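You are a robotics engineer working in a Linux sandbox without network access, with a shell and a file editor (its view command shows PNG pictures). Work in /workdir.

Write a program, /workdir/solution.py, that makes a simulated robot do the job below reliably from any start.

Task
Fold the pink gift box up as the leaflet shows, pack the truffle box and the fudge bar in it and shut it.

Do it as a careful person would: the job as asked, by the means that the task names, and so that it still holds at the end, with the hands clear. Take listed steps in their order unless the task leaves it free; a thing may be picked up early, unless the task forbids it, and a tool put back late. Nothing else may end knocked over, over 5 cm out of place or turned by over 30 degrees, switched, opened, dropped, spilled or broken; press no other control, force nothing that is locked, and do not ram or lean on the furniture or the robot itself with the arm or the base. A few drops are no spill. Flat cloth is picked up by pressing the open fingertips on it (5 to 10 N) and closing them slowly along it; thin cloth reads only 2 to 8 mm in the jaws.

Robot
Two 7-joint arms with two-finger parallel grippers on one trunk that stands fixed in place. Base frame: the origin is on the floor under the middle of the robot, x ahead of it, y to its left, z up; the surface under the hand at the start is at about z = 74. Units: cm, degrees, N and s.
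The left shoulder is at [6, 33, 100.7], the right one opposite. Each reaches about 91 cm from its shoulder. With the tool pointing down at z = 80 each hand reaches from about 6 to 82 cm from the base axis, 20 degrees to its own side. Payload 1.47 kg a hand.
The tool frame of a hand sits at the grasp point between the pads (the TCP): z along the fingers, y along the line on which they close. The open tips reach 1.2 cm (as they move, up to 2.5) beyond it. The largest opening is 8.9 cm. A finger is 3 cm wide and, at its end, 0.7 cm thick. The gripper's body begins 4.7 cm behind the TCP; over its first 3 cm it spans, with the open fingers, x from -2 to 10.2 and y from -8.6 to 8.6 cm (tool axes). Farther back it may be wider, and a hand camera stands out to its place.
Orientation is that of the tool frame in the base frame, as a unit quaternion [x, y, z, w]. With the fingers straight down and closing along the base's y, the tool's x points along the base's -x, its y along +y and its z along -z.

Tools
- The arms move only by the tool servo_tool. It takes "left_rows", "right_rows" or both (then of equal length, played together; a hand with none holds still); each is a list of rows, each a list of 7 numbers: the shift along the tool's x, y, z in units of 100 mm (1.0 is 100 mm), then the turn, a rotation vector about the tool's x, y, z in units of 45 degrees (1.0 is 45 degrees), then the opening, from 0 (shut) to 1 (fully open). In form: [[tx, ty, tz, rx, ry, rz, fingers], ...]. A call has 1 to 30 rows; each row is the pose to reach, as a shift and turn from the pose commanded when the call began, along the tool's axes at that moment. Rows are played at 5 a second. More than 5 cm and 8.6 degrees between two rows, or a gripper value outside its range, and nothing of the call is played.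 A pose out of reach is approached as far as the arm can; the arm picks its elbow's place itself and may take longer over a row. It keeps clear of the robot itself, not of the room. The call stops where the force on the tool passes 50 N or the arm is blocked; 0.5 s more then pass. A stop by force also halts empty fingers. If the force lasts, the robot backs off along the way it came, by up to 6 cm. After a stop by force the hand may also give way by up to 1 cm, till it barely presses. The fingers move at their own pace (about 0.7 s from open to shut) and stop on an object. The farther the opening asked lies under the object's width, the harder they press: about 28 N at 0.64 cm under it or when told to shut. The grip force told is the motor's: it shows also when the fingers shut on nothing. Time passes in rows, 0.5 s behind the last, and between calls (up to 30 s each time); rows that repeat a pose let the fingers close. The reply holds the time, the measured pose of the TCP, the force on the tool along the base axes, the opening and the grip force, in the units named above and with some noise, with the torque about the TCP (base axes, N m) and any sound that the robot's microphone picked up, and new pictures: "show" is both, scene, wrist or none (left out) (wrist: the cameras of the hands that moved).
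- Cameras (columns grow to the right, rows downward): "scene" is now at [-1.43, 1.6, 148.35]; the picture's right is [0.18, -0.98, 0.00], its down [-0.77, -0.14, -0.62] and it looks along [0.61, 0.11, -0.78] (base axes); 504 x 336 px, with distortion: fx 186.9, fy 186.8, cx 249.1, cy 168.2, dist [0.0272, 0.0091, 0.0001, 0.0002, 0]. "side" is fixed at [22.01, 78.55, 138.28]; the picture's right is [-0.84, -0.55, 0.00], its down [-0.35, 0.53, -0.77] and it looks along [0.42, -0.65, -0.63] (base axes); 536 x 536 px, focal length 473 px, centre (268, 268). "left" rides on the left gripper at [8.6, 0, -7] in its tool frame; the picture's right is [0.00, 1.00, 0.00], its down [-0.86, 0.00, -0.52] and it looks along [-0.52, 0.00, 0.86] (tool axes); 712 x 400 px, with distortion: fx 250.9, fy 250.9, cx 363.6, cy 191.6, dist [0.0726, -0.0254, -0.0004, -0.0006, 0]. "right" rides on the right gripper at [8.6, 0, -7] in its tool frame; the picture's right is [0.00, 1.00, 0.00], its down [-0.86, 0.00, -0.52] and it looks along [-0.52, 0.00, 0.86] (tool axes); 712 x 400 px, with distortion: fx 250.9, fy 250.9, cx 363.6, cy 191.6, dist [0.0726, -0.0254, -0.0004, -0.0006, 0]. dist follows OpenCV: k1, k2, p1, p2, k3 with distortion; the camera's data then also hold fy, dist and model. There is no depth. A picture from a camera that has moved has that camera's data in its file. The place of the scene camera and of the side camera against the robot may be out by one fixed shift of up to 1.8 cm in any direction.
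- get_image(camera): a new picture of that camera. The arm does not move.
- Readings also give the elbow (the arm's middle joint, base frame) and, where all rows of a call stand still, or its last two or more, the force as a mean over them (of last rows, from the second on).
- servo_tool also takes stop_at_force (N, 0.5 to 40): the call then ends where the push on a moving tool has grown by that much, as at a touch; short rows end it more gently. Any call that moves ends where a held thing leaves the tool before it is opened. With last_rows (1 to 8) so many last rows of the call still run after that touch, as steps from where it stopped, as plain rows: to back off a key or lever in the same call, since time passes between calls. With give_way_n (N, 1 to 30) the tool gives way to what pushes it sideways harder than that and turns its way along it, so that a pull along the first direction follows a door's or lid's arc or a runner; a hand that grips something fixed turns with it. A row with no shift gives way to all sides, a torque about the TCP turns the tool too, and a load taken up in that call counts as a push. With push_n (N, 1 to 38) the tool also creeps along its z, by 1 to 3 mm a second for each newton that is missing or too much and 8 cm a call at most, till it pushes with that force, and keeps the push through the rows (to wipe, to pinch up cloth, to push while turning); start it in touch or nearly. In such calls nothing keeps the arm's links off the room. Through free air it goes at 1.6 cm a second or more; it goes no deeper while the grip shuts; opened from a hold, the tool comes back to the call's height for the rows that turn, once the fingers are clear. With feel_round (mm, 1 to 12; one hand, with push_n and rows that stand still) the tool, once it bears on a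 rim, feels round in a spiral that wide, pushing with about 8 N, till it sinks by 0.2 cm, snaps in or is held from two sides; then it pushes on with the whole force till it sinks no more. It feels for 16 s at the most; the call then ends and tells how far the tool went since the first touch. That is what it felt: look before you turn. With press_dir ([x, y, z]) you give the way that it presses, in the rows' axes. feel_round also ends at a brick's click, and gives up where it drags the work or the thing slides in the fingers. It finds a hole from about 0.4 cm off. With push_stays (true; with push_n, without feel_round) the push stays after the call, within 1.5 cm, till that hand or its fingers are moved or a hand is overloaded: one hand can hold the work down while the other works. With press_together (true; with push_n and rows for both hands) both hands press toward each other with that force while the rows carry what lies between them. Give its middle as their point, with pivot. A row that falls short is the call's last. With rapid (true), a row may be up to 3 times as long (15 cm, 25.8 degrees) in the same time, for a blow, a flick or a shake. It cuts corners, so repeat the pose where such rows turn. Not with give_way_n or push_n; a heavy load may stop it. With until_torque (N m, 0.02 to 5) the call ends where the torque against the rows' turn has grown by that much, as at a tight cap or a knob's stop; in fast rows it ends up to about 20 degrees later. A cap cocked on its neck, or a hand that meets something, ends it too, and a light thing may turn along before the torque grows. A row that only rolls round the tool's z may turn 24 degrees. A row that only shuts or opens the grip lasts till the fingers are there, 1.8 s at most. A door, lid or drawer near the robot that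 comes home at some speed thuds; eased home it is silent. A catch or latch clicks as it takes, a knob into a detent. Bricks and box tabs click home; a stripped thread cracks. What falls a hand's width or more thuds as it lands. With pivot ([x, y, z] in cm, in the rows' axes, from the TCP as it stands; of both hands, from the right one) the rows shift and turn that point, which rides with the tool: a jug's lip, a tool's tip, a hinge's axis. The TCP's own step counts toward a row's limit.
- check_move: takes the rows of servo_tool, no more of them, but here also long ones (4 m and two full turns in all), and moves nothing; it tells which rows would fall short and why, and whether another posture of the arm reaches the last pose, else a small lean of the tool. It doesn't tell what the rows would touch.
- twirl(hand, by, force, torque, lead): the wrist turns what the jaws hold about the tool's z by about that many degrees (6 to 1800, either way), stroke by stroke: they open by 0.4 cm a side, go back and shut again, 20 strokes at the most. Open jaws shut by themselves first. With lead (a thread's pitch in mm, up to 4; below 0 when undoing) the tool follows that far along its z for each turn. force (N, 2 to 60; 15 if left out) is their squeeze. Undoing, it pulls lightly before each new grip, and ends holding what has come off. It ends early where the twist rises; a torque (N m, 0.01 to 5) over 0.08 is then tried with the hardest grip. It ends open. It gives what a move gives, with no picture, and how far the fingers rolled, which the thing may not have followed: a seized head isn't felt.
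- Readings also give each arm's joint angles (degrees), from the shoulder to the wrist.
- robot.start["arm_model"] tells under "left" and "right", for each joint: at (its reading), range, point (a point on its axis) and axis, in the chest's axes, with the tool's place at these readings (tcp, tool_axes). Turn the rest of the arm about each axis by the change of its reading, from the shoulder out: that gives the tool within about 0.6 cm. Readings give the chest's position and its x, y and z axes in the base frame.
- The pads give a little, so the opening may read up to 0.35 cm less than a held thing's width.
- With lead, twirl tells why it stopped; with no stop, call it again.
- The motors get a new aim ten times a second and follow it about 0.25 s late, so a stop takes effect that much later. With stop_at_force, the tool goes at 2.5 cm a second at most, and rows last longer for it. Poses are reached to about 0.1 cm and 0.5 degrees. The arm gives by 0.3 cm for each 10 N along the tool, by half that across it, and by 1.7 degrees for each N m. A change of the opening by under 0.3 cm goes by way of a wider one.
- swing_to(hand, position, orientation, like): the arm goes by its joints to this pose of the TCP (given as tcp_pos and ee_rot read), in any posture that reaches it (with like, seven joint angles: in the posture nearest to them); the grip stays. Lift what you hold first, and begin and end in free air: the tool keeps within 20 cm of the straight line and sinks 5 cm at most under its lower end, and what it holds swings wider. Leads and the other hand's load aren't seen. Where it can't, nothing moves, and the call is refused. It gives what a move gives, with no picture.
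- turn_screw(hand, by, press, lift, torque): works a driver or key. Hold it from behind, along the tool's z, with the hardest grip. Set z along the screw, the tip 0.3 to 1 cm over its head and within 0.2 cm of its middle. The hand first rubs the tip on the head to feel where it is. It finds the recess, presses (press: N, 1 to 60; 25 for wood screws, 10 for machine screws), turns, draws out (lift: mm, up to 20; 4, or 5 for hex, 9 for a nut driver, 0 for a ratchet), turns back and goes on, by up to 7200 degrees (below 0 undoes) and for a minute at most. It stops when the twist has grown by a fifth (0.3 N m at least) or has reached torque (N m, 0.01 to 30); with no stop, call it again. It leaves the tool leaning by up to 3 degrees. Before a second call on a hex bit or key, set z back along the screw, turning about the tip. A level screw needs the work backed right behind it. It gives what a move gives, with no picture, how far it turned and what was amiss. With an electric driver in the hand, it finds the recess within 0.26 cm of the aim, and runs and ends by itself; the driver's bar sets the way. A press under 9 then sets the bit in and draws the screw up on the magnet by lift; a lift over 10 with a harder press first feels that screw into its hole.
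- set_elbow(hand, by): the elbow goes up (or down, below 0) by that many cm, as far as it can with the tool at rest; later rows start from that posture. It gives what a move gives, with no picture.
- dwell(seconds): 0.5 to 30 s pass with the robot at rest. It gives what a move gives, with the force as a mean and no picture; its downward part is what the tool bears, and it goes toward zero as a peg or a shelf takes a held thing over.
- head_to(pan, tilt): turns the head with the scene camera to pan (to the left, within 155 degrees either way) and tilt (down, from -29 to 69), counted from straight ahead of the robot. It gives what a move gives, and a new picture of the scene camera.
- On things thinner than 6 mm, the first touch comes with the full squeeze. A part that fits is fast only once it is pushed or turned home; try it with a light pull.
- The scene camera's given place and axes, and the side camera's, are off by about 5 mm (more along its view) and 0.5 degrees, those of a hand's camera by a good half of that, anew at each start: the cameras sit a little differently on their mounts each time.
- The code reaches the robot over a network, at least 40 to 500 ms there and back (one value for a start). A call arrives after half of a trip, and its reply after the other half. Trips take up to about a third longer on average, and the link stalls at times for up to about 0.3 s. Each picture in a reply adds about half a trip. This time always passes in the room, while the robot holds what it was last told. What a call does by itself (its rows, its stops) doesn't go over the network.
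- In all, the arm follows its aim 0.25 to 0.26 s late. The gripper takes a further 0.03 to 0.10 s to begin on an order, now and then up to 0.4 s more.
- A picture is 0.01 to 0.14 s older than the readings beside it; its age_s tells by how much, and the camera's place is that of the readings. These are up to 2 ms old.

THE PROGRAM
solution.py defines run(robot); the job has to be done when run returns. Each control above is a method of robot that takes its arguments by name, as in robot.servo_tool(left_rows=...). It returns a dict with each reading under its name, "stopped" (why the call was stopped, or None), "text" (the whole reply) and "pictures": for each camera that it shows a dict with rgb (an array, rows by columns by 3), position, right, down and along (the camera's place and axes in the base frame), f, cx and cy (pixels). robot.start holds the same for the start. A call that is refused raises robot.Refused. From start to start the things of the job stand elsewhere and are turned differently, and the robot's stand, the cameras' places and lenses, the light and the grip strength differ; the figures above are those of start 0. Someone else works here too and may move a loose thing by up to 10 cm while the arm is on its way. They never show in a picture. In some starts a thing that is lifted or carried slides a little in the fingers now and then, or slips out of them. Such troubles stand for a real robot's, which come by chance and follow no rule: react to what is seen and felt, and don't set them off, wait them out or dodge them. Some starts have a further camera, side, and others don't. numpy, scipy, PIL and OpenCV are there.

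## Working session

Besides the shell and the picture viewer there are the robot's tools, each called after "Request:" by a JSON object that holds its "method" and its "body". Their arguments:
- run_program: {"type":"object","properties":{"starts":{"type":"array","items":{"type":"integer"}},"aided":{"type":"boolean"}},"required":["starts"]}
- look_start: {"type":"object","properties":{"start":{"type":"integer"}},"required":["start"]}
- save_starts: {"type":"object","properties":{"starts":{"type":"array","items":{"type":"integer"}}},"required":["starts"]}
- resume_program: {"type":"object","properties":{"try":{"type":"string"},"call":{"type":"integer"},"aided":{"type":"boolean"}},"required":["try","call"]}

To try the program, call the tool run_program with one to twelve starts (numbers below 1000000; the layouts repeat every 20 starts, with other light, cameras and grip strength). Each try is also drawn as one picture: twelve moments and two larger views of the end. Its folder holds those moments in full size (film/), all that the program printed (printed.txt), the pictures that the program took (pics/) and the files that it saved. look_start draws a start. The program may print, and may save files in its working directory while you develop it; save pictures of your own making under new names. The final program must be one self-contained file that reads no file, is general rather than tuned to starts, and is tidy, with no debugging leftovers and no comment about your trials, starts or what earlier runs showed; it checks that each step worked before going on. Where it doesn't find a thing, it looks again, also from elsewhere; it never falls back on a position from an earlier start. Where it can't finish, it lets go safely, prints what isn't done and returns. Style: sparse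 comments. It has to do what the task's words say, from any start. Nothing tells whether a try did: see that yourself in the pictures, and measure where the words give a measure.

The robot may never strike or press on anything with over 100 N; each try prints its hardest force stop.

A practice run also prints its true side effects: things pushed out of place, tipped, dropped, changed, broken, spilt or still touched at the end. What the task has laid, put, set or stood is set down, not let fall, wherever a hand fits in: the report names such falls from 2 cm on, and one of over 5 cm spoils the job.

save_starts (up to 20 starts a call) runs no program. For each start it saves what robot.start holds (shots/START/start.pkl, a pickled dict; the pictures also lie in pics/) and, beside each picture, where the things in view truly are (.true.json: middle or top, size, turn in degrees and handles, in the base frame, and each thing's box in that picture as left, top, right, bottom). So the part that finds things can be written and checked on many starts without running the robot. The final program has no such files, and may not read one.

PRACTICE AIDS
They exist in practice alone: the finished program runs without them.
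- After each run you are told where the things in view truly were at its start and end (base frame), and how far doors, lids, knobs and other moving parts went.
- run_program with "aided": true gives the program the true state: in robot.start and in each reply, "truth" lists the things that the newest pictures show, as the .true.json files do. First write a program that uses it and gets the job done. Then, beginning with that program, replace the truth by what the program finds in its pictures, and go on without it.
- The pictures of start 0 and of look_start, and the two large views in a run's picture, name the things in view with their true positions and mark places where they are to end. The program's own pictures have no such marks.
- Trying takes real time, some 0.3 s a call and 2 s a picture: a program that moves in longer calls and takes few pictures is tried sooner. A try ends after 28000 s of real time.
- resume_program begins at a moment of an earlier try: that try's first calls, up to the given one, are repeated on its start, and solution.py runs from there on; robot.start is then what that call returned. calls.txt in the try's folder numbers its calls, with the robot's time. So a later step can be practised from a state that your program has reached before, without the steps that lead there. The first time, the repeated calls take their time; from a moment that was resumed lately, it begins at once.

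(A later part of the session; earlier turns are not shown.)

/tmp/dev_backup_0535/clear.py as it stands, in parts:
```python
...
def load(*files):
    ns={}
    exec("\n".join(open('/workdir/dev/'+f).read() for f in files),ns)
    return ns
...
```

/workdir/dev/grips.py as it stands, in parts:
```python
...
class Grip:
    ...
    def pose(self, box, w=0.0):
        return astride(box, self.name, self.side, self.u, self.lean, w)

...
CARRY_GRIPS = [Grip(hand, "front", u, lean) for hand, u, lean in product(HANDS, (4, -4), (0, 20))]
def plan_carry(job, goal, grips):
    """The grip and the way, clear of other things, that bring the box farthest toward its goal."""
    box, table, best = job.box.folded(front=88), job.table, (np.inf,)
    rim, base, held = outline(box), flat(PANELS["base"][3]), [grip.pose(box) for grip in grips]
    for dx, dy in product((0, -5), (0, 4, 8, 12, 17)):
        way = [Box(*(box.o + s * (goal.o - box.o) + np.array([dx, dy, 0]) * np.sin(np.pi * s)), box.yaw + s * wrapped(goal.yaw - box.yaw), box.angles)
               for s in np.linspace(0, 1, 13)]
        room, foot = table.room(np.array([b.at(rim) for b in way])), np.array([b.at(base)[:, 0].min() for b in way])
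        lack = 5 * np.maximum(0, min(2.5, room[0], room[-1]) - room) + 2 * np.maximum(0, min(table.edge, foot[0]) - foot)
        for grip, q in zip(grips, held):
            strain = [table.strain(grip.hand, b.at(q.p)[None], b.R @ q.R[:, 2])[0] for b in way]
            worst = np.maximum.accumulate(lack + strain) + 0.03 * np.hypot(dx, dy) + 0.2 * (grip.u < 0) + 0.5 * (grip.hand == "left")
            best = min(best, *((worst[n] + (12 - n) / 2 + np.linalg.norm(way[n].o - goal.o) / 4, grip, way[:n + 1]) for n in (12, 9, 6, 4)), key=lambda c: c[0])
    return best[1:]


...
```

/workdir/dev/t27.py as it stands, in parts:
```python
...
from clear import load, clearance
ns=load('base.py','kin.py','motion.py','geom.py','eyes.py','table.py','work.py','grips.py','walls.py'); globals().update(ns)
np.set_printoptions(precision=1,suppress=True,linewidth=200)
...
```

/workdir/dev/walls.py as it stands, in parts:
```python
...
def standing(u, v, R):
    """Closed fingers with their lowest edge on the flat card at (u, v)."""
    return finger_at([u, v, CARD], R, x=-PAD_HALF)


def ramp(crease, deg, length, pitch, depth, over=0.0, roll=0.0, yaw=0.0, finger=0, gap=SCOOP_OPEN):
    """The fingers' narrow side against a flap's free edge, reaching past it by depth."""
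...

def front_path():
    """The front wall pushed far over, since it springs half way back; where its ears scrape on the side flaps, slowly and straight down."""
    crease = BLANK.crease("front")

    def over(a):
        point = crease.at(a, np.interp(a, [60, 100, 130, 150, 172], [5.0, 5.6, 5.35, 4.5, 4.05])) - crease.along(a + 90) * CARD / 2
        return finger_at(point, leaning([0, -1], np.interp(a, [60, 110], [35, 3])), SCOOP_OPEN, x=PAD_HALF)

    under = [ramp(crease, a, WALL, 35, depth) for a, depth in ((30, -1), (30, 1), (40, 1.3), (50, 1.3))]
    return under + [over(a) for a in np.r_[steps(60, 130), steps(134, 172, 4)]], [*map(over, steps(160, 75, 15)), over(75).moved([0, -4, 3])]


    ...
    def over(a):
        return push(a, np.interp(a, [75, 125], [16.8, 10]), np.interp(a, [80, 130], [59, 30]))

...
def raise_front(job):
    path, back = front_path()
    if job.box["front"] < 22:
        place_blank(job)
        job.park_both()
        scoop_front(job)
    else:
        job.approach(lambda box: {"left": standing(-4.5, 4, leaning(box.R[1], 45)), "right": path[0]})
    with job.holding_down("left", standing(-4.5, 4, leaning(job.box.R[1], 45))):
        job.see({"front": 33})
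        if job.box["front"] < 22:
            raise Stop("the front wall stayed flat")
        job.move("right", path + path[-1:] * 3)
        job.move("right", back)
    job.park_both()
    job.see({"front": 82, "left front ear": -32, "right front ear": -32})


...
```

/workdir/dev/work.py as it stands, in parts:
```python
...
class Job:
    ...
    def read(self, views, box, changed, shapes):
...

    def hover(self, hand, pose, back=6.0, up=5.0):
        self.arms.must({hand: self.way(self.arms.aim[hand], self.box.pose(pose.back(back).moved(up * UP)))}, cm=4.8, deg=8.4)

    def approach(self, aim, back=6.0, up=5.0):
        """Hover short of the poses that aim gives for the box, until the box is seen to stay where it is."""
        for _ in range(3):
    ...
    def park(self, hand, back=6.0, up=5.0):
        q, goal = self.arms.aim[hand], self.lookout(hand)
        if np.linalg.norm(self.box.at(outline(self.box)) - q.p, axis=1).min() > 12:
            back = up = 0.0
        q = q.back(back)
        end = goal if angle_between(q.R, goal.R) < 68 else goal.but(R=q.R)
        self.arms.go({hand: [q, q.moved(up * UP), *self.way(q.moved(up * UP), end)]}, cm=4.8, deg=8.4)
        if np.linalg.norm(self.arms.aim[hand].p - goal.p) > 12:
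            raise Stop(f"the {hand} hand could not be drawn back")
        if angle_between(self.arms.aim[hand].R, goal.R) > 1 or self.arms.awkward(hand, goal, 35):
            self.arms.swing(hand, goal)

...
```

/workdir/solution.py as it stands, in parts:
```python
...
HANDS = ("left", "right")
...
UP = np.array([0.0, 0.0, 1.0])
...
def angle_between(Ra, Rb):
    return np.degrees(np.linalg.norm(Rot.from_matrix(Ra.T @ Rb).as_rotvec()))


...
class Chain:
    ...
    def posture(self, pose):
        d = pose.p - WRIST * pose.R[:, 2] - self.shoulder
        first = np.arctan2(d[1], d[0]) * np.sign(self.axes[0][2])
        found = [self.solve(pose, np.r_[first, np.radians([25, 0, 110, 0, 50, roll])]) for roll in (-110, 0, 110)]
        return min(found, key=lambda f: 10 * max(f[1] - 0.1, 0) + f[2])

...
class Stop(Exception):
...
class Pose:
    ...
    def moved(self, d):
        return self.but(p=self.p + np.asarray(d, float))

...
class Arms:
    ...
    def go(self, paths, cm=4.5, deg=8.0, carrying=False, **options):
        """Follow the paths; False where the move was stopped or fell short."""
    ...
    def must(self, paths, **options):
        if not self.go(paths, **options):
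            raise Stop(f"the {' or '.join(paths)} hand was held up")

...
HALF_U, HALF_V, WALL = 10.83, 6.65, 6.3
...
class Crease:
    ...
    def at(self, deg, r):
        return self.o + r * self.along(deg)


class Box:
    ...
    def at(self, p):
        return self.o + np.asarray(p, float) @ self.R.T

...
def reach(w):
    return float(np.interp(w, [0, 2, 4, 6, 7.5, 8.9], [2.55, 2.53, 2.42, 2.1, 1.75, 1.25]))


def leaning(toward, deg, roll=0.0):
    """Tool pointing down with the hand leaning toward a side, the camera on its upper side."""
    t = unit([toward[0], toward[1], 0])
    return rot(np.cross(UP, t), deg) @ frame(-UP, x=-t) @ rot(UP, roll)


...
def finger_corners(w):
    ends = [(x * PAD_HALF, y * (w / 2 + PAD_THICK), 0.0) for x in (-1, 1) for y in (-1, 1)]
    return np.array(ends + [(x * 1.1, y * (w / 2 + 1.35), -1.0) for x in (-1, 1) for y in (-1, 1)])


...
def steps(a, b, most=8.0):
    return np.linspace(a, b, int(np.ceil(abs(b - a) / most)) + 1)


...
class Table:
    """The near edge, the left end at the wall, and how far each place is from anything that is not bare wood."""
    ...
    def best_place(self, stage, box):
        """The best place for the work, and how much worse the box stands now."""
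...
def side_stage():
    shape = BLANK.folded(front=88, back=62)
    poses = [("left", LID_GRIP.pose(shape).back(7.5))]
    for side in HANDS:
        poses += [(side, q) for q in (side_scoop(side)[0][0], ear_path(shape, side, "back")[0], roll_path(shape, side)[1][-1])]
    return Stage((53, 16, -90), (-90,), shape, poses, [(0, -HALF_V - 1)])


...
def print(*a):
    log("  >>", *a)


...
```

```bash
cd /workdir/dev; cat kin.py; grep -n "servo\|swing" ../runs/061_start6/trace.txt | tail -14 | cut -c1-200
```

```text
POSTURE = np.array([0, 0.3, 1.0, 0, 0.3, 0, 0])
LEVER = np.array([1, 1, 1, 20, 20, 20.0])
WRIST = 24.7


class Chain:
    def __init__(self, start, hand):
        m = start["arm_model"][hand]
        o, C = np.array(start["chest position"], float), np.array(start["chest axes"], float).T
        self.q0 = np.radians(m["at"])
        self.lo, self.hi = np.radians(m["range"]).T
        self.points = o + np.array(m["point"]) @ C.T
        self.axes = np.array([unit(a) for a in m["axis"]]) @ C.T
        self.tcp = o + C @ np.array(m["tcp"])
        self.tool = Rot.from_matrix(C @ np.array(m["tool_axes"]).T).as_matrix()
        self.shoulder = self.points[0]

    def forward(self, q):
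        turns = Rot.from_rotvec(self.axes * (q - self.q0)[:, None]).as_matrix()
        R, t = np.eye(3), np.zeros(3)
        points, axes = np.empty((7, 3)), np.empty((7, 3))
        for i in range(7):
            points[i], axes[i] = R @ self.points[i] + t, R @ self.axes[i]
            R = R @ turns[i]
            t = points[i] - R @ self.points[i]
        p = R @ self.tcp + t
        return p, R @ self.tool, np.vstack([np.cross(axes, p - points).T, axes.T]), points

    def solve(self, pose, q, steps=40, pull=0.25):
        q = np.array(q, float)
        mid, half = (self.lo + self.hi) / 2, (self.hi - self.lo) / 2
        for _ in range(steps):
            p, R, J, _ = self.forward(q)
            err = np.r_[pose.p - p, Rot.from_matrix(pose.R @ R.T).as_rotvec()] * LEVER
            J = J * LEVER[:, None]
            inverse = J.T @ np.linalg.inv(J @ J.T + 0.5 * np.eye(6))
            step = inverse @ (err * min(1.0, 12 / max(np.linalg.norm(err), 1e-9)))
            if pull:
                slope = POSTURE * q + 3 * ((q - mid) / half) ** 9 / half
                step -= pull * (slope - np.linalg.pinv(J) @ (J @ slope))
            q = np.clip(q + np.clip(step, -0.4, 0.4), self.lo, self.hi)
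        p, R, _, _ = self.forward(q)
        miss = np.linalg.norm(pose.p - p) + angle_between(R, pose.R) / 3
        return q, miss, float(POSTURE @ q ** 2 / 2 + 0.3 * np.sum(((q - mid) / half) ** 10))

    def posture(self, pose):
        d = pose.p - WRIST * pose.R[:, 2] - self.shoulder
        first = np.arctan2(d[1], d[0]) * np.sign(self.axes[0][2])
        found = [self.solve(pose, np.r_[first, np.radians([25, 0, 110, 0, 50, roll])]) for roll in (-110, 0, 110)]
        return min(found, key=lambda f: 10 * max(f[1] - 0.1, 0) + f[2])

    def swivels(self, pose):
        """Postures for this pose with the elbow turned to either side, and how far the joints go for each."""
        found = [(0.0, self.posture(pose)[0])]
        for sign in (-1, 1):
            q, way = found[0][1], sign * np.array([1.0, 0, -1, 0, 0, 0, 0])
            for k in range(1, 15):
                free = np.linalg.svd(self.forward(q)[2])[2][-1]
                way = free * np.sign(free @ way)
                q = self.solve(pose, q + 0.15 * way, 2, 0)[0]
                found += [(0.15 * k, q)] * (k % 2 == 0)
        return found

    def roughness(self, q, poses, work):
        """How badly the arm follows poses from a posture, moving its joints as little as it can; work indexes those in touch."""
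        total = 0.0
        for k, pose in enumerate(poses):
            last, (q, miss, odd) = q, self.solve(pose, q, 3, 0)
            total += 5 * max(0, miss - 0.1)
            if k in work:
                _, _, J, points = self.forward(q)
                ease, elbow = np.linalg.svd(J * LEVER[:, None], compute_uv=False)[-1], points[3] - self.shoulder
                cramped = max(0, 14 - elbow[2]) + max(0, abs(elbow[1]) - 21)
                total += np.sum(((q - last) / 0.3) ** 4) + max(0, 3.5 - ease) ** 2 / 2 + (odd + cramped) / len(work)
        return total + odd / 2

    def strain(self, points, along):
        """By how much the wrist is too far out or too near the robot, with the tool at these points."""
        wrist = points - WRIST * along
        d = wrist - self.shoulder
        far = np.hypot(d @ along, np.linalg.norm(np.cross(d, along), axis=-1) - 7.6)
        near = np.minimum(np.linalg.norm(d[:, :2], axis=1), wrist[:, 0] + 2)
        return np.maximum(0, far - 58) ** 2 / 8 + np.maximum(0, 27 - near) / 2
96:96 189.1 servo play<raise_back [('l', 10, 4.56, [-0.3, -0.1, 0.2], '-39 36 12 94 43 86 -134'), ('r', 0, 0.01, [2.8, 1.4, 12.8])]
97:97 190.7 servo play<holding_down<__exit__<raise_back [('l', 0, 4.56, [0.1, 0.6, -0.5]), ('r', 4, 0.01, [0.2, -0.2, -0.8], '45 32 17 115 72 1 -88')]
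98:98 193.5 servo play<park<park_both<raise_back [('l', 7, 8.89, [-0.9, 0.6, -0.4], '-43 22 11 100 40 93 -133'), ('r', 0, 0.01, [0.5, -0.1, -0.4])]
99:99 196.6 servo play<park<park_both<raise_back [('l', 0, 8.89, [-0.5, -0.8, 0.2]), ('r', 11, 8.85, [-0.5, 0.0, -1.2], '17 7 -9 123 67 63 -122')]
102:102 203.6 servo play<hover<approach<take<bring<fold_ears [('l', 21, 3.94, [-0.2, 0.2, 0.9], '24 56 20 18 -27 112 26'), ('r', 0, 8.85, [-0.1, 0.4, 0.4])]
103:103 206.1 servo play<draw_back [('l', 3, 5.96, [0.04, -0.23, -0.1], '24 56 20 18 -27 112 26'), ('r', 3, 8.85, [0.05, 0.01, -0.07], '17 7 -9 123 67 63 -122')]
104:104 209.9 servo play<park<draw_back [('l', 15, 8.88, [-0.2, 0.5, 0.2], '-18 -1 10 120 -12 59 -3'), ('r', 0, 8.85, [0.1, 0.1, -1.4])]
105:105 213.4 swing swing<swing<park<draw_back [('l', 0, 8.84, [-0.1, -0.3, 0.6], '-38 21 5 101 42 94 -134'), ('r', 0, 8.85, [-0.2, -1.2, -0.2])]
106:106 214.5 servo play<swing<park<draw_back [('l', 2, 8.88, [-0.15, 0.21, 0.03], '-38 21 5 101 42 94 -134'), ('r', 0, 8.85, [0.13, -0.05, 0.05])]
110:110 220.8 servo play<hover<approach<take<bring<fold_ears [('l', 21, 4.02, [0.3, -0.3, 0.5], '24 54 18 21 -25 110 26'), ('r', 0, 8.85, [-0.1, -0.4, -0.2])]
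111:111 223.0 servo play<draw_back [('l', 3, 6.0, [-0.02, -0.09, -0.14], '24 54 18 21 -26 110 26'), ('r', 3, 8.85, [0.11, 0.01, -0.17], '17 7 -9 123 67 63 -122')]
112:112 226.9 servo play<park<draw_back [('l', 15, 8.87, [0.0, -0.4, 0.1], '-16 -1 8 121 -12 59 -3'), ('r', 0, 8.85, [-0.9, -0.6, 0.2])]
113:113 230.4 swing swing<swing<park<draw_back [('l', 0, 8.87, [-0.1, 0.3, -0.1], '-38 22 5 101 42 94 -134'), ('r', 0, 8.85, [0.3, -0.2, -0.1])]
114:114 231.5 servo play<swing<park<draw_back [('l', 2, 8.87, [0.05, 0.01, 0.01], '-38 22 5 101 42 94 -134'), ('r', 0, 8.85, [-0.09, -0.32, 0.12])]
```

```bash
cd /workdir/dev; cat sides.py
```

```text
def ear_path(box, side, end):
    s, back = SIGN[side], end == "back"
    crease = box.crease(f"{side} {end} ear", (s * EAR_U, HALF_V + 4.2 if back else -HALF_V - 3.7))
    path = []
    for a in steps(-24 if back else -80, 140 if back else 168, 12):
        swing = np.radians(np.interp(a, [40, 130], [0, 40]) if back else 0)
        lean, roll = (42, np.interp(a, [20, 70], [-28 * s, 0])) if back else (np.interp(a, [-50, 20], [0, 22]), 0)
        path.append(pushing(crease, a, 4.4, leaning([s * np.cos(swing), -np.sin(swing)], lean, roll)))
    return path


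def rolled(box, side, outer, inner):
    """The side wall with its outer part at one angle and its inner part pointing at another."""
    top = min((inner - outer) / 2, 90)
    return box.folded(**{side + " outer": outer, side + " top": top, side + " inner": inner - outer - top})


def one_finger(point, normal, R, w, finger):
    """Pose in which one finger of the open hand touches a plane at a point, pressing along its normal."""
    outline = (PAD_HALF, 0, 0), (PAD_HALF, PAD_THICK, 0), (1.1, 1.35, -1.0)
    corners = np.array([(-x, finger * (w / 2 + y), z) for x, y, z in outline]) @ R.T
    lead = corners @ normal
    weight = np.exp((lead - lead.max()) / 0.15)
    contact = weight @ corners / weight.sum()
    return finger_at(np.asarray(point, float) - contact - normal * (lead.max() - contact @ normal), R, w)


def nutcracker(point, normal, R, back, back_normal, most):
    """One finger presses at a point while the other reaches to the plane behind it."""
    finger = 1 if R[:, 1] @ back_normal > 0 else -1
    w = most
    for _ in range(2):
        pose = one_finger(point, normal, R, w, finger)
        tip = pose.p + R @ [0, -finger * w / 2, reach(w)]
        w = float(np.clip(w + (tip - back) @ back_normal / max(finger * R[:, 1] @ back_normal, 0.2), 0, most))
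    return one_finger(point, normal, R, w, finger)


def bend(box, side):
    return max(0.0, box[side + " top"] + box[side + " inner"])


def rise(box, side, u=SIDE_END):
    """The angle at which a point of the side flap stands, seen from the flap's foot."""
    R, t = box.placing(side + " inner")
    p = R @ flat([SIGN[side] * u, 0]) + t
    return np.degrees(np.arctan2(p[2] - CARD / 2, SIGN[side] * p[0] - HALF_U))


def flap_shapes(side):
    return [{side + " outer": outer, side + " top": 0.45 * bent, side + " inner": 0.55 * bent}
            for outer, bent in product(steps(0, 90, 7.5), (0, 15, 30, 45, 60, 80, 100, 120))]


def lift_path(box, side, top=98):
    """From below a side flap that stands off the table, up to upright."""
    crease, length, aside = box.crease(side + " outer"), SIDE_END - HALF_U, np.array([SIGN[side], 0, 0])
    path = [ramp(crease, a, length, 35, d, gap=0) for a, d in ((14, -1.5), (14, 1.4), (22, 1.7), (30, 2), (38, 2.2), (46, 2.3))]
    path += [pushing(crease, a, 10.6, leaning(crease.out, 35)) for a in steps(55, top + rise(box, side, 21.4) - box[side + " outer"])]
    return [path[0].moved(aside + UP)] + path


def roll_path(box, side):
    """The top and the inner wall rolled over the ears, with the other finger backing the outer wall."""
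    s, wall = SIGN[side], box.crease(side + " outer")
    # Leaning far toward its own shoulder, the left hand would have a straight wrist.
    lean, v = (21, -2.4) if side == "left" else (35, -1.6)

    def turned(deg):
        return rot([0, s, 0], np.interp(deg, [180, 215], [20, 0])) @ leaning([0, -1], lean)

    def contact(deg):
        hinge = rolled(box, side, 92, deg).crease(side + " inner", (s * 17.8, v)).o
        r, normal = np.interp(deg, [110, 140, 215, 240, 270], [3.7, 4.3, 4.6, 4.5, 3.5]), wall.along(deg + 90)
        return hinge + r * wall.along(deg) - normal * CARD / 2, normal

    first = 105 + min(bend(box, side), 40)
    point, normal = contact(first)
    a, b = Pose(point, leaning(wall.out, 35), 0), Pose(point, turned(first), 0)
    turning, rolling = [touching(point, normal, a.towards(b, k).R) for k in np.linspace(0, 1, 9)], []
    for deg in np.r_[np.linspace(first, 180, 8)[1:], steps(180, 270, 7)[1:]]:
        back = wall.at(90, 3) + np.interp(deg, [140, 190], [1.5, -0.15]) * wall.out
        rolling.append(nutcracker(*contact(deg), turned(deg), back, -wall.out, np.interp(deg, [first, max(150, first + 20)], [0, 7])))
    return turning, rolling


def side_scoop(side, tries=0):
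    crease, length = BLANK.crease(side + " outer"), TAB_END - HALF_U
    path = scoop(crease, length, 97, 1.3, 0.45 + 0.1 * tries, 0.2, 6.0)
    return path, path[-2:-6:-1] + [ramp(crease, a, length, 35, depth, gap=6.0) for a, depth in ((55, 1.5), (42, 1.5), (36, 1), (36, -2))]


def side_stage():
    shape = BLANK.folded(front=88, back=62)
    poses = [("left", LID_GRIP.pose(shape).back(7.5))]
    for side in HANDS:
        poses += [(side, q) for q in (side_scoop(side)[0][0], ear_path(shape, side, "back")[0], roll_path(shape, side)[1][-1])]
    return Stage((53, 16, -90), (-90,), shape, poses, [(0, -HALF_V - 1)])


def fold_ears(job):
    bring(job, side_stage())
    for side in ("right", "left"):
        ends = [end for end in ("back", "front") if job.box[f"{side} {end} ear"] < 60]
        if not ends:
            continue
        grip = FRONT_GRIP[OTHER[side]]
        grip.take(job, front=88)
        for end in ends:
            path = ear_path(job.box, side, end)
            back = path[-2:-9 if end == "back" else -10:-1]
            job.prepare(side, path + back)
            job.hover(side, path[0], 8, 2)
            job.move(side, path + path[-1:] * 3, cm=2.5)
            job.move(side, back, cm=3)
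            job.park(side, 7, 3)
            job.see({f"{side} {end} ear": 72 if end == "back" else 87}, cameras=[side])
        grip.leave(job)


def raise_sides(job):
    bring(job, side_stage(), 4)
    for side in HANDS:
        if job.box[side + " outer"] > 30:
            continue
        grip, (path, back) = FRONT_GRIP[OTHER[side]], side_scoop(side, job.tries)
        if rise(job.box, side) > 14:
            path = lift_path(job.box, side)
            back = path[:0:-1]
        grip.take(job, front=80)
        job.hover(side, path[0], 0, 6)
        job.see()
        job.move(side, [path[0].moved(UP)])
        job.move(side, path + path[-1:] * 3)
        job.move(side, back, cm=3)
        job.park(side, 3, 3)
        job.see({side + " outer": 45}, flap_shapes(side), cameras=[side])
        grip.set(job, front=91)
        grip.leave(job)
        job.box = job.box.folded(front=84)


def latched(side):
    return {side + " outer": 90, side + " top": 80, side + " inner": 99, side + " front ear": 90, side + " back ear": 90}


def latch(job, side, pose):
    """Squeeze the double wall flat and stroke it downward until its tabs click into their slots."""
    arms, before = job.arms, job.arms.clicks
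    for k in range(10):
        gap, q = max(arms.width(side) - 0.3, 1.0) if k else 2.2, pose.moved(-0.2 * min(k, 2) * UP)
        job.move(side, [q.but(w=gap)] * 3 + [q.but(w=0)] * 3)
        if arms.width(side) > 1.15:
            continue
        rest, level = arms.aim[side].but(w=0.45), arms.pose(side).p[2]
        loaded = rest.moved(-job.give(side) @ (17 * UP))
        arms.must({side: [rest] * 3})
        for stroke in (0.9, 1.3, 1.7, 2.1):
            arms.must({side: [loaded.moved(-stroke * UP)] * 3}, cm=0.5)
            if arms.clicks >= before + 2 or level - arms.pose(side).p[2] > 1.1 or arms.force(side)[2] > 30:
                break
        arms.must({side: [arms.aim[side].but(w=1.4)] * 3})
        if arms.clicks > before:
            break
    job.move(side, [pose.but(w=3.5)] * 2 + [pose.but(w=3.5).back(4)])
    return arms.clicks > before


def roll_side(job, side):
    first = OTHER[side] + " inner" not in job.settled
    grip = LID_GRIP if first else FRONT_GRIP[OTHER[side]]
    if bend(job.box, side) > 45:
        raise Stop(f"the {side} wall has sprung out and curled")
    grip.take(job, **({"back": 68} if first else {"front": 84}))
    path = lift_path(job.box, side)
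    whole = path + sum(roll_path(job.box, side), [])
    job.prepare(side, whole + [whole[-1].moved(-2 * UP), whole[-1].back(4)])
    job.hover(side, path[0], 0, 6)
    job.move(side, path + path[-1:] * 2, cm=2.5)
    if first:
        grip.set(job, back=91, lid=job.box["lid"] + 2)
    turning, rolling = roll_path(job.box, side)
    job.move(side, turning + turning[-1:] * 2, cm=2.5)
    job.box = job.box.folded(**{side + " top": job.box[side + " top"] + 6, side + " inner": job.box[side + " inner"] + 5,
                                side + " front ear": 90, side + " back ear": 90})
    job.see({side + " outer": 90})
    if job.box[side + " outer"] < 75:
        raise Stop(f"the {side} wall did not come up")
    for part in (rolling[:9], rolling[9:15], rolling[15:-3]):
        if not job.arms.go({side: [job.box.pose(q) for q in part + part[-1:] * 2]}, cm=2.5):
            nearest = np.argmin([np.linalg.norm(q.p - job.here(side).p) for q in part])
            job.move(side, part[nearest:] + part[-1:] * 2, cm=1.5, deg=4)
        if np.linalg.norm(job.arms.force(side)) > 28:
            raise Stop(f"the {side} inner wall jammed")
    if latch(job, side, rolling[-1].moved(-0.7 * UP)):
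        job.settled.update(latched(side))
    job.park(side, 5, 2)
    grip.leave(job)
    job.box = job.box.folded(lid=0, back=84, **latched(side))
```

```bash
cd /workdir/dev; python3 - <<'E'
import re
s=open('walls.py').read()
s=s.replace('''def front_path():
''','''def front_path(now=33):
''')
s=s.replace('''    under = [ramp(crease, a, WALL, 35, depth) for a, depth in ((30, -1), (30, 1), (40, 1.3), (50, 1.3))]
    return under + [over(a) for a in np.r_[steps(60, 130), steps(134, 172, 4)]], [*map(over, steps(160, 75, 15)), over(75).moved([0, -4, 3])]
''','''    def under(a, gap=0.0):
        return ramp(crease, a, WALL, np.interp(a, [12, 28], [2, 35]), np.interp(a, [28, 40], [1, 1.3]), -gap)

    first = under(min(now - 3, 30), 0.5)
    path = [first.back(2.5), first, *map(under, steps(min(now, 33), 50, 7)), *map(over, np.r_[steps(60, 130), steps(134, 172, 4)])]
    return path, [*map(over, steps(160, 75, 15)), over(75).moved([0, -4, 3])]
''')
s=s.replace('''    path, back = front_path()
    if job.box["front"] < 22:
''','''    if job.box["front"] < 17:
''')
s=s.replace('''job.approach(lambda box: {"left": standing(-4.5, 4, leaning(box.R[1], 45)), "right": path[0]})''','''job.approach(lambda box: {"left": standing(-4.5, 4, leaning(box.R[1], 45)), "right": front_path(box["front"])[0][0]})''')
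s=s.replace('''        if job.box["front"] < 22:
            raise Stop("the front wall stayed flat")
''','''        if job.box["front"] < 17:
            raise Stop("the front wall stayed flat")
        path, back = front_path(job.box["front"])
''')
open('walls.py','w').write(s)
s=open('grips.py').read()
s=s.replace('''    for dx, dy in product((0, -5), (0, 4, 8, 12, 17)):
''','''    hovering = [job.box.pose(grip.pose(job.box).back(9)) for grip in grips]
    for dx, dy in product((0, -5), (0, 4, 8, 12, 17)):
''')
s=s.replace('''        for grip, q in zip(grips, held):
            strain = [table.strain(grip.hand, b.at(q.p)[None], b.R @ q.R[:, 2])[0] for b in way]
            worst = np.maximum.accumulate(lack + strain) + 0.03''','''        for grip, q, first in zip(grips, held, hovering):
            strain = [table.strain(grip.hand, r.p[None], r.R[:, 2])[0] for r in (first, *(b.pose(q) for b in way[1:]))]
            worst = np.maximum.accumulate(lack + strain) + 0.03''')
open('grips.py','w').write(s)
s=open('work.py').read()
s=s.replace('''        self.arms.must({hand: self.way(self.arms.aim[hand], self.box.pose(pose.back(back).moved(up * UP)))}, cm=4.8, deg=8.4)
''','''        arms, goal = self.arms, self.box.pose(pose.back(back).moved(up * UP))
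        arms.go({hand: self.way(arms.aim[hand], goal)}, cm=4.8, deg=8.4)
        if np.linalg.norm(arms.aim[hand].p - goal.p) + angle_between(arms.aim[hand].R, goal.R) / 4 > 3:
            raise Stop(f"the {hand} hand could not get to the box")
''')
open('work.py','w').write(s)
E
cat > t28.py <<'E'
import sys,pickle
exec(open('/workdir/solution.py').read().split("import pickle, os")[0])
S=pickle.load(open('/workdir/runs/061_start6/states.pkl','rb'))[-1]
class J: pass
job=J(); job.box=Box(*S['box']); chains={h:Chain(S['model'],h) for h in HANDS}
job.table=Table.__new__(Table); vars(job.table).update(S['table'],chains=chains)
goal,worse=job.table.best_place(side_stage(),job.box); print(goal.o,goal.yaw,worse)
g,way=plan_carry(job,goal,CARRY_GRIPS); print(g.hand,g.u,g.lean,len(way),way[-1].o,way[-1].yaw)
for g in CARRY_GRIPS:
    q=job.box.pose(g.pose(job.box).back(7.5).moved(2*UP))
    print(g.hand,g.u,g.lean,job.table.strain(g.hand,q.p[None],q.R[:,2]).round(1),[np.degrees(chains[g.hand].posture(q)[0]).round(), round(chains[g.hand].posture(q)[1],1)], len(plan_carry(job,goal,[g])[1]))
for now in (17,22,29,34):
    p=front_path(now)[0]
    print(now,[round((q.p+ (finger_corners(q.w)+[0,0,reach(q.w)])@q.R.T)[:,2].min(),2) for q in p[:8]])
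E
./mk; python3 t28.py
```

```text
[50.        14.        74.0000005] -90.0 447.0063892193623
left 4 20 13 [50.        14.        74.0000005] -90.0
left 4 0 [0.6] [array([28., 43., -2., 67., -9., 75., 30.]), np.float64(0.0)] 13
left 4 20 [0.] [array([ 33.,  24.,  -4., 104., -26.,  43.,  46.]), np.float64(0.0)] 13
left -4 0 [0.] [array([ 31.,  27.,  -1.,  92., -10.,  67.,  35.]), np.float64(0.0)] 13
left -4 20 [0.] [array([ 37.,  12.,  -3., 120., -30.,  41.,  54.]), np.float64(0.0)] 13
right 4 0 [2.5] [array([  29.,   52.,    6.,   55.,    5.,   68., -150.]), np.float64(0.0)] 13
right 4 20 [28.3] [array([ 25.,  89.,  -3.,  18.,  24., 118., 175.]), np.float64(40.1)] 13
right -4 0 [0.] [array([  31.,   34.,    6.,   84.,    7.,   55., -148.]), np.float64(0.0)] 13
right -4 20 [8.1] [array([  28.,   68.,    9.,   25.,   11.,   98., -149.]), np.float64(1.3)] 13
17 [np.float64(2.82), np.float64(0.34), np.float64(0.23), np.float64(0.32), np.float64(0.6), np.float64(1.08), np.float64(1.58), np.float64(2.09)]
22 [np.float64(2.81), np.float64(0.41), np.float64(0.29), np.float64(0.51), np.float64(1.03), np.float64(1.55), np.float64(2.09), np.float64(2.68)]
29 [np.float64(2.74), np.float64(0.6), np.float64(0.51), np.float64(1.03), np.float64(1.55), np.float64(2.09), np.float64(2.68), np.float64(3.33)]
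34 [np.float64(2.89), np.float64(0.84), np.float64(0.81), np.float64(1.21), np.float64(1.66), np.float64(2.09), np.float64(2.68), np.float64(3.33)]
```

```bash
cd /workdir/dev; python3 - <<'E'
s=open('work.py').read()
s=s.replace('''    def hover(self, hand, pose, back=6.0, up=5.0):
        arms, goal = self.arms, self.box.pose(pose.back(back).moved(up * UP))
        arms.go({hand: self.way(arms.aim[hand], goal)}, cm=4.8, deg=8.4)
        if np.linalg.norm(arms.aim[hand].p - goal.p) + angle_between(arms.aim[hand].R, goal.R) / 4 > 3:
''','''    def fly(self, hand, goal, *first):
        """Through free air, going on from where the arm runs out of reach; returns by how much the goal was missed."""
        arms = self.arms
        start = first[-1] if first else arms.aim[hand]
        if not arms.go({hand: [*first, *self.way(start, goal)]}, cm=4.8, deg=8.4) and not arms.last["stopped"]:
            arms.go({hand: self.way(arms.aim[hand], goal)}, cm=4.8, deg=8.4)
        return np.linalg.norm(arms.aim[hand].p - goal.p) + angle_between(arms.aim[hand].R, goal.R) / 4

    def hover(self, hand, pose, back=6.0, up=5.0):
        if self.fly(hand, self.box.pose(pose.back(back).moved(up * UP))) > 3:
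''')
s=s.replace('''        self.arms.go({hand: [q, q.moved(up * UP), *self.way(q.moved(up * UP), end)]}, cm=4.8, deg=8.4)
''','''        self.fly(hand, end, q, q.moved(up * UP))
''')
open('work.py','w').write(s)
E
./mk; cat pack.py lid.py
```

```text
SWEETS = {"truffle box": (15, 48, 0.2), "fudge bar": (66, 105, 0.27)}
SWEET_LEAN, SLAB = 28, 1.2


def wrapper(job, view, name):
    """How much each pixel has the hue of this sweet's wrapper, which glare and shade leave as it is."""
    low, high, least = SWEETS[name]
    hue = np.degrees(np.arctan2(-view.blue, view.red))
    hands = view.cover(hand_shapes(job.arms.pose(view.name)))
    return np.float32(between(hue, low, high, 6) * between(np.hypot(view.red, view.blue), least, 9, 0.1) * ~hands)


def square(reach_cm, step):
    line = np.arange(-round(reach_cm / step), round(reach_cm / step) + 1) * step
    return flat(np.stack(np.meshgrid(line, line, indexing="ij"), -1), 0)


def stamp(yaw, step):
    out = (np.abs(square(7.5, step) @ rot(UP, yaw))[..., :2] - SWEET[:2] / 2).max(-1)
    inside, ring = between(out, -9, 0, step), between(out, 0, 1.2, step)
    return np.float32(inside / inside.sum() - ring / ring.sum())


def find_sweet(job, hand, name, near, reach_cm):
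    """The middle of its underside and its turn, sought at the height of near; None where it is not seen."""
    view, yaw = job.view(hand), 0.0
    evidence = wrapper(job, view, name)
    for reach_cm, step, turns in ((reach_cm, 0.5, np.arange(0, 180, 7.5)), (1.5, 0.1, np.arange(-9, 9.1, 1.5))):
        cells = near + square(reach_cm + 7.5, step) + SWEET[2] * UP
        image = np.float32(sample(evidence, view.project(cells)) * job.table.holds(cells))
        scores = np.array([cv2.matchTemplate(image, stamp(yaw + turn, step), cv2.TM_CCORR) for turn in turns])
        best = np.unravel_index(scores.argmax(), scores.shape)
        if step < 0.5:
            best = [np.average(index, weights=np.exp((scores - scores.max()) / 0.01)) for index in np.indices(scores.shape)]
        near, yaw = near + flat(np.array(best[1:]) * step - reach_cm, 0), yaw + np.interp(best[0], range(len(turns)), turns)
    return (near, yaw) if scores.max() > 0.3 else None


def look_for(job, name):
    z = job.table.z
    looks = [("right", Pose([52, -34, z + 27], leaning([0, -1], 38), MAX_OPEN)),
             ("right", job.box.pose(Pose([12, -7, 22], leaning([0.6, -1], 28), MAX_OPEN))),
             ("right", Pose([44, -20, z + 28], leaning([-1, -0.5], 30), MAX_OPEN)), ("left", job.lookout("left"))]
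    for hand, pose in looks:
        job.arms.travel(hand, pose)
        found = find_sweet(job, hand, name, pose.p * [1, 1, 0] + (z + SLAB / 2) * UP, 45)
        if found:
            return found
    raise Stop(f"the {name} is not to be seen")


def on_sweet(foot, toward, w=SWEET[1]):
    """Fingers astride a sweet whose underside has its middle at foot, leaning along it."""
    toward = unit([*toward[:2], 0])
    return finger_at(foot + 0.7 * toward + 0.25 * UP, leaning(toward, SWEET_LEAN), SWEET[1], x=-PAD_HALF).but(w=w)


def turn_round(shoulder, a, b):
    """From one pose to another of the same lean, turning the way the wrist allows."""
    def heading(q):
        outward = np.degrees(np.arctan2(*(q.p - shoulder)[1::-1]))
        return outward + wrapped(np.degrees(np.arctan2(q.R[1, 0], q.R[0, 0])) - outward)

    return [a.but(p=a.p + s * (b.p - a.p), R=rot(UP, s * (heading(b) - heading(a))) @ a.R) for s in np.linspace(0, 1, 7)]


def way_in(job, hand, foot, toward, u):
    """From a sweet's place over the side wall to its place in the box."""
    box, outside = job.box, job.box.local(foot)[0] > 25
    goal = box.pose(on_sweet(np.array([u, 0.3, CARD]), [0, -1], 0))
    lifted = on_sweet(np.array([*foot[:2], box.o[2] + (4 if outside else 8.8)]), toward, 0)
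    way = [goal.moved(box.R @ d) for d in ((22 - u, -4, 3.7), (18 - u, -4, 8.5), (0, -2, 8.5))[0 if outside else 2:]]
    return turn_round(job.arms.chain[hand].shoulder, lifted, way[0]) + way + [goal]


def choose_grip(job, foot, yaw, u):
    """The hand for this sweet, and the way it leans."""
    best, near_lid = (np.inf,), np.linalg.norm(foot - job.box.at([0, HALF_V, 0])) < 25
    for hand, turn in product(HANDS, (0, 180)):
        toward = rot(UP, yaw + turn)[:, 0]
        poses = [on_sweet(foot, toward), on_sweet(foot + 10 * UP, toward), way_in(job, hand, foot, toward, u)[-2]]
        cost = sum(10 * miss + odd + 5 * max(0, 0.75 - q[3]) for q, miss, odd in map(job.arms.chain[hand].posture, poses))
        best = min(best, (cost + 1.5 * (hand == "left") + 9 * near_lid * (toward @ job.box.R[:, 1]), hand, toward), key=lambda c: c[0])
    return best[1:]


def touch_down(job, hand, pose):
    """Down to the pose or to what is in the way; returns the pose just short of that."""
    job.arms.go({hand: pose}, cm=0.25, stop_at_force=3, carrying=True)
    return pose.but(p=[*pose.p[:2], job.arms.pose(hand).p[2] + 0.1])


def pick_up(job, name, foot, yaw, u):
    """Returns the hand, its pose and its way into the box."""
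    arms, (hand, toward) = job.arms, choose_grip(job, foot, yaw, u)
    if hand == "left":
        arms.travel("right", Pose([42, -40, job.table.z + 27], leaning([0, -1], 38), MAX_OPEN))
    above = on_sweet(foot + 12 * UP, toward, 6.6)
    if arms.awkward(hand, above) or angle_between(arms.aim[hand].R, above.R) > 100:
        arms.swing(hand, above if hand == "right" and job.box.local(foot)[0] > 25 else above.but(p=arms.aim[hand].p))
    across = [above.but(p=job.box.at([a, -6, 22])) for a in (-20, 24) if hand == "left"]
    arms.prepare(hand, [*across, above, on_sweet(foot, toward), *way_in(job, hand, foot, toward, u)])
    arms.must({hand: across + [above]})
    for height in (12, 6, 6, 6):
        arms.must({hand: [on_sweet(foot + height * UP, toward, 6.6)] * 2})
        found = find_sweet(job, hand, name, foot, 13)
        if not found:
            raise Stop(f"the {name} is gone")
        shift, foot, axis = np.linalg.norm(found[0] - foot), found[0], rot(UP, found[1])[:, 0]
        toward = axis * np.sign(axis @ toward)
        if shift < 1.0 and height < 12:
            break
    foot[2] = job.table.z
    arms.must({hand: [on_sweet(foot + height * UP, toward, 6.6) for height in (3.5, 3.2)]})
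    q = touch_down(job, hand, on_sweet(foot - 0.2 * UP, toward, 6.6)).moved(0.25 * UP)
    foot[2] += q.p[2] - on_sweet(foot, toward).p[2]
    if foot[2] > job.table.z + SLAB + 0.9:
        raise Stop(f"a finger came down on something by the {name}")
    arms.must({hand: [q] + [q.but(w=0)] * 4})
    if abs(arms.width(hand) - SWEET[1]) > 0.5:
        raise Stop(f"the {name} was not caught")
    return hand, q.but(w=0), way_in(job, hand, foot, toward, u)


def let_go(job, hand, pose):
    q = touch_down(job, hand, pose.moved(-0.5 * UP)).but(w=5.3)
    job.arms.must({hand: [q, q, q.moved(8 * UP)] + [q.but(w=7).moved(12 * UP)] * 2}, cm=2.5)


def put_in(job, name, hand, taken, way, u):
    arms, box, (*way, goal) = job.arms, job.box, way
    try:
        arms.must({hand: way + way[-1:]}, cm=3, carrying=True)
        if abs(arms.width(hand) - SWEET[1]) > 0.5:
            raise Stop(f"the {name} slipped out")
        held = box.at([u, 0.3 - 2, CARD + 8.5])
        found = find_sweet(job, hand, name, held, 3)
        slid = (found[0] - held) @ box.R[:, 1] if found else 0.0
        goal = goal.moved(np.clip(-slid, -1.2, 2.5) * box.R[:, 1])
        if not arms.go({hand: [goal.moved(8 * UP), goal.moved(1.2 * UP)]}, cm=1.0, stop_at_force=6, carrying=True):
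            raise Stop(f"the {name} did not go in")
    except Stop:
        if arms.width(hand) > 2:
            arms.go({hand: way[::-1] + [taken.moved(UP)]}, cm=3)
            let_go(job, hand, taken)
        raise
    let_go(job, hand, goal)


def lies_inside(box, foot, yaw):
    corners = box.local(foot + np.array(list(product((-0.5, 0.5), (-0.5, 0.5), (0,)))) * SWEET @ rot(UP, yaw).T)
    return np.abs(corners[:, 0]).max() < 9.2 and -6.0 < corners[:, 1].min() and corners[:, 1].max() < 6.9


def pack(job, name):
    job.see()
    if not job.packed:
        bring(job, lid_stage())
    found, hand = look_for(job, name), "right"
    if not lies_inside(job.box, *found):
        other = next(iter(job.packed.values()), 3.1)
        u = np.clip(other - 6.2 * np.sign(other), -5.5, 5.5)
        hand, taken, way = pick_up(job, name, *found, u)
        put_in(job, name, hand, taken, way, u)
        job.see(cameras=[hand])
        found = find_sweet(job, hand, name, job.box.at([0, 0, CARD]), 12)
    if found and lies_inside(job.box, *found):
        job.packed[name] = job.box.local(found[0])[0]
    job.park_both()


TUCKING = [(51, 46, 3.6, 28), (53, 60, 3.6, 28), (55, 72, 3.6, 28), (56, 82, 3.6, 28), (57, 92, 3.6, 28), (58, 102, 3.6, 28),
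           (60, 110, 3.6, 28), (64, 112, 3.6, 28), (69, 109, 3.4, 26), (74, 104, 2.4, 17), (79, 99, 1.4, 8)]
LID_SHAPES = [{"lid": lid, "tuck": tuck} for lid, tuck in product(steps(0, 82.5, 7.5), (0, 25, 50, 70))] + [{"lid": 90, "tuck": 89}]


def on_wing(box, side, lid, wing, w=0.0):
    """Fingers astride a wing's upper edge."""
    box = box.folded(lid=lid, back=np.interp(lid, [0, 15], [box["back"], 89]))
    crease = box.crease(side + " wing", (SIGN[side] * LID_U, LID_V + 8.7))
    out, up, tilt = crease.along(wing), box.crease("lid").along(lid), np.radians(17)
    return finger_at(crease.o + 3.1 * out, frame(-up * np.cos(tilt) - out * np.sin(tilt), x=-out)).but(w=w)


def on_tuck(box, lid, tuck, w=0.0):
    """Fingers astride the tuck flap's right end."""
    crease = box.folded(lid=lid).crease("tuck", (6.0, TUCK_V))
    return finger_at(crease.at(tuck, 3.8), frame([-1, 0, 0], x=-crease.along(tuck))).but(w=w)


def beside(side, w):
    return Pose([22 * SIGN[side], -1, 17], rot([0, SIGN[side], 0], 10) @ leaning([0, -1], 5), w)


def off_wing(q, side):
    """Out from below the lid to beside the box."""
    q = q.but(w=2.4)
    clear = q.back(3.2)
    return [q, q, clear, Pose(clear.p + [7.5 * SIGN[side], 0, 1], rot([1, 0, 0], -10) @ q.R, 2.4), beside(side, 2.4)]


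def backstop(box):
    """Open fingers behind the top of the back wall."""
    R = rot([0, 1, 0], -35) @ leaning([0, -1], -14)
    return finger_at(box.crease("back").at(box["back"], 4.5) + [0, CARD / 2, 0], R, 3.6, x=-PAD_HALF)


def steering(box, lid, tuck, r, lean, w=5.0):
    """The front fingertip on the tuck flap, the rear one over the lid."""
    crease = box.folded(lid=lid).crease("tuck")
    R, normal = rot([1, 0, 0], lean) @ frame(-UP, x=[-1, 0, 0]), crease.along(tuck + 90)
    sunk = max(0.0, -PAD_THICK * R[:, 1] @ normal)
    return finger_at(crease.at(tuck, r) - normal * (CARD / 2 + sunk), R, w, y=-w / 2)


def lid_stage():
    shape = BLANK.folded(front=90, back=89, **latched("left"), **latched("right"))
    poses = [(side, on_wing(shape, side, *angles)) for side in HANDS for angles in ((0, 0), (0, 98), (32, 89))]
    poses += [("right", on_wing(shape, "right", 56, 89)), ("right", on_tuck(shape, 36, 0)), ("left", backstop(shape))]
    return Stage((50, 14, -75), (-70, -75, -80), shape, poses, [(u, -HALF_V - 1) for u in (-HALF_U, HALF_U)])


def wing_path(box, side):
    wing = box[side + " wing"]
    way = [(box["lid"] * s, wing) for s in (1, 0.75, 0.5, 0.25)] + [(0, a) for a in np.linspace(wing, 98, 14)]
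    way += [(5, 98), (10, 98), (15, 98), (20, 98), (25, 96), (29, 92), (32, 89), (32, 89)]
    way += [(a, 89) for a in np.r_[steps(32, 56, 5), 56, 56, steps(56, 37, 5)] if side == "right"]
    return [on_wing(box, side, *angles) for angles in way]


def fold_wings(job):
    """Both wings folded in, and the lid lowered until the side walls hold them."""
    bring(job, lid_stage())
    for h in HANDS:
        path = wing_path(job.box, h)
        job.prepare(h, path + off_wing(path[-1], h))
    first = job.approach(lambda box: {h: wing_path(box, h)[0].but(w=3) for h in HANDS}, 5, 0)
    job.move_both({h: [q.back(5), q, q] + [q.but(w=0)] * 3 for h, q in first.items()}, cm=2)
    if not all(0.1 < job.arms.width(h) < 0.8 for h in HANDS):
        raise Stop("a wing was not caught")
    left, right = (wing_path(job.box, h) for h in HANDS)
    job.move_both({"left": left, "right": right[:len(left)]})
    job.move("left", off_wing(left[-1], "left"))
    job.move("right", right[len(left):] + off_wing(right[-1], "right"))
    job.park_both()
    job.box = job.box.folded(back=90)
    job.see({"lid": 32, "left wing": 84, "right wing": 84})


@contextmanager
def backed(job):
    """The left hand keeps the box from sliding away; the right one waits beside it."""
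    for _ in range(3):
        stop = backstop(job.box)
        job.move_both({"left": [stop.moved([-19, 3, 8]), stop.moved([-3, 3, 4]), stop.moved([0, 2, 0])], "right": [job.here("right")]})
        if job.see() < 1.5:
            break
        job.move("left", job.here("left").moved([-12, 3, 8]))
    stop = backstop(job.box)
    job.move_both({"left": [stop.moved([0, 1, 0]), stop, stop], "right": [beside("right", 4.0)]})
    yield job.box
    job.move("left", [stop.moved(d) for d in ([0, 1.5, 0], [0, 3, 8], [-19, 3, 10])])
    job.park_both()


def bend_tuck(job):
    """The tuck flap bent well over, and the lid lowered by it."""
    with backed(job) as box:
        lid, q = box["lid"], on_tuck(box, box["lid"], box["tuck"], 4.0)
        if lid + box["tuck"] > 140:
            raise Stop("the tuck flap is too low to be taken")
        job.move("right", [q.back(9), q.back(4), q, q] + [q.but(w=0)] * 3)
        if not 0.1 < job.arms.width("right") < 0.8:
            raise Stop("the tuck flap was not caught")
        way = [(a, box["tuck"]) for a in steps(lid, 37, 5)] + [(37, a) for a in np.r_[steps(box["tuck"], 95), 95, 95]]
        way += list(np.linspace(way[-1], (68, 52), 8)) + [(a, 50) for a in np.r_[68, steps(68, 52, 4)]]
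        q = on_tuck(box, *way[-1], 2.0)
        job.move("right", [on_tuck(box, *angles) for angles in way] + [q, q, q.back(8), beside("right", 7)])
    job.see({"lid": 50, "tuck": 48}, LID_SHAPES)


def shut_lid(job):
    """Steer the tuck flap in behind the front wall, then press the lid home."""
    with backed(job) as box:
        path = [steering(box, *row) for row in TUCKING]
        job.move("right", [path[0].moved(d) for d in ([18, 0, 6], [0, 0, 4], [0, 0, 1.5])] + path[:1] * 2, cm=3.5)
        job.move("right", path + path[-1:] * 2, cm=0.7)
        q = path[-1].but(w=7)
        job.move("right", [q.moved(-q.R[:, 1] * np.sign(q.R[1, 1]))] * 3 + [q.moved([0, -1, 1]), q.moved([0, -2, 6])]
                 + [q.but(w=0).moved([0, dv, 6]) for dv in (-2, -1)])
        for start, end in ((66, 92), (92, 95), (95, 97), (97, 99)):
            path = [pushing(box.crease("lid"), a, 10.0, rot([1, 0, 0], 12) @ frame(-UP, x=[-1, 0, 0])) for a in steps(start, end, 3)]
            job.move("right", path + path[-1:] * 3)
            if job.arms.force("right")[2] > 7:
                break
        job.move("right", [path[-1].moved(z * UP) for z in (0.3, 0.6, 1, 2, 4, 8)] + [path[-1].moved([18, -2, 10])])
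    job.box = job.box.folded(tuck=89)
    job.see({"lid": 90}, LID_SHAPES)


def wings_caught(box):
    return box["lid"] > 19 and min(box["left wing"], box["right wing"]) > 72


def is_shut(box):
    """From outside, a lid that lies between the walls cannot be told more closely."""
    return box["lid"] > 80 and box["tuck"] > 75


def close_up(job):
    if not wings_caught(job.box):
        fold_wings(job)
        if not wings_caught(job.box):
            raise Stop("the wings sprang out")
    if not (38 < job.box["tuck"] and 44 < job.box["lid"] < 58):
        bend_tuck(job)
        if job.box["tuck"] < 38:
            raise Stop("the tuck flap did not stay bent")
    shut_lid(job)
```

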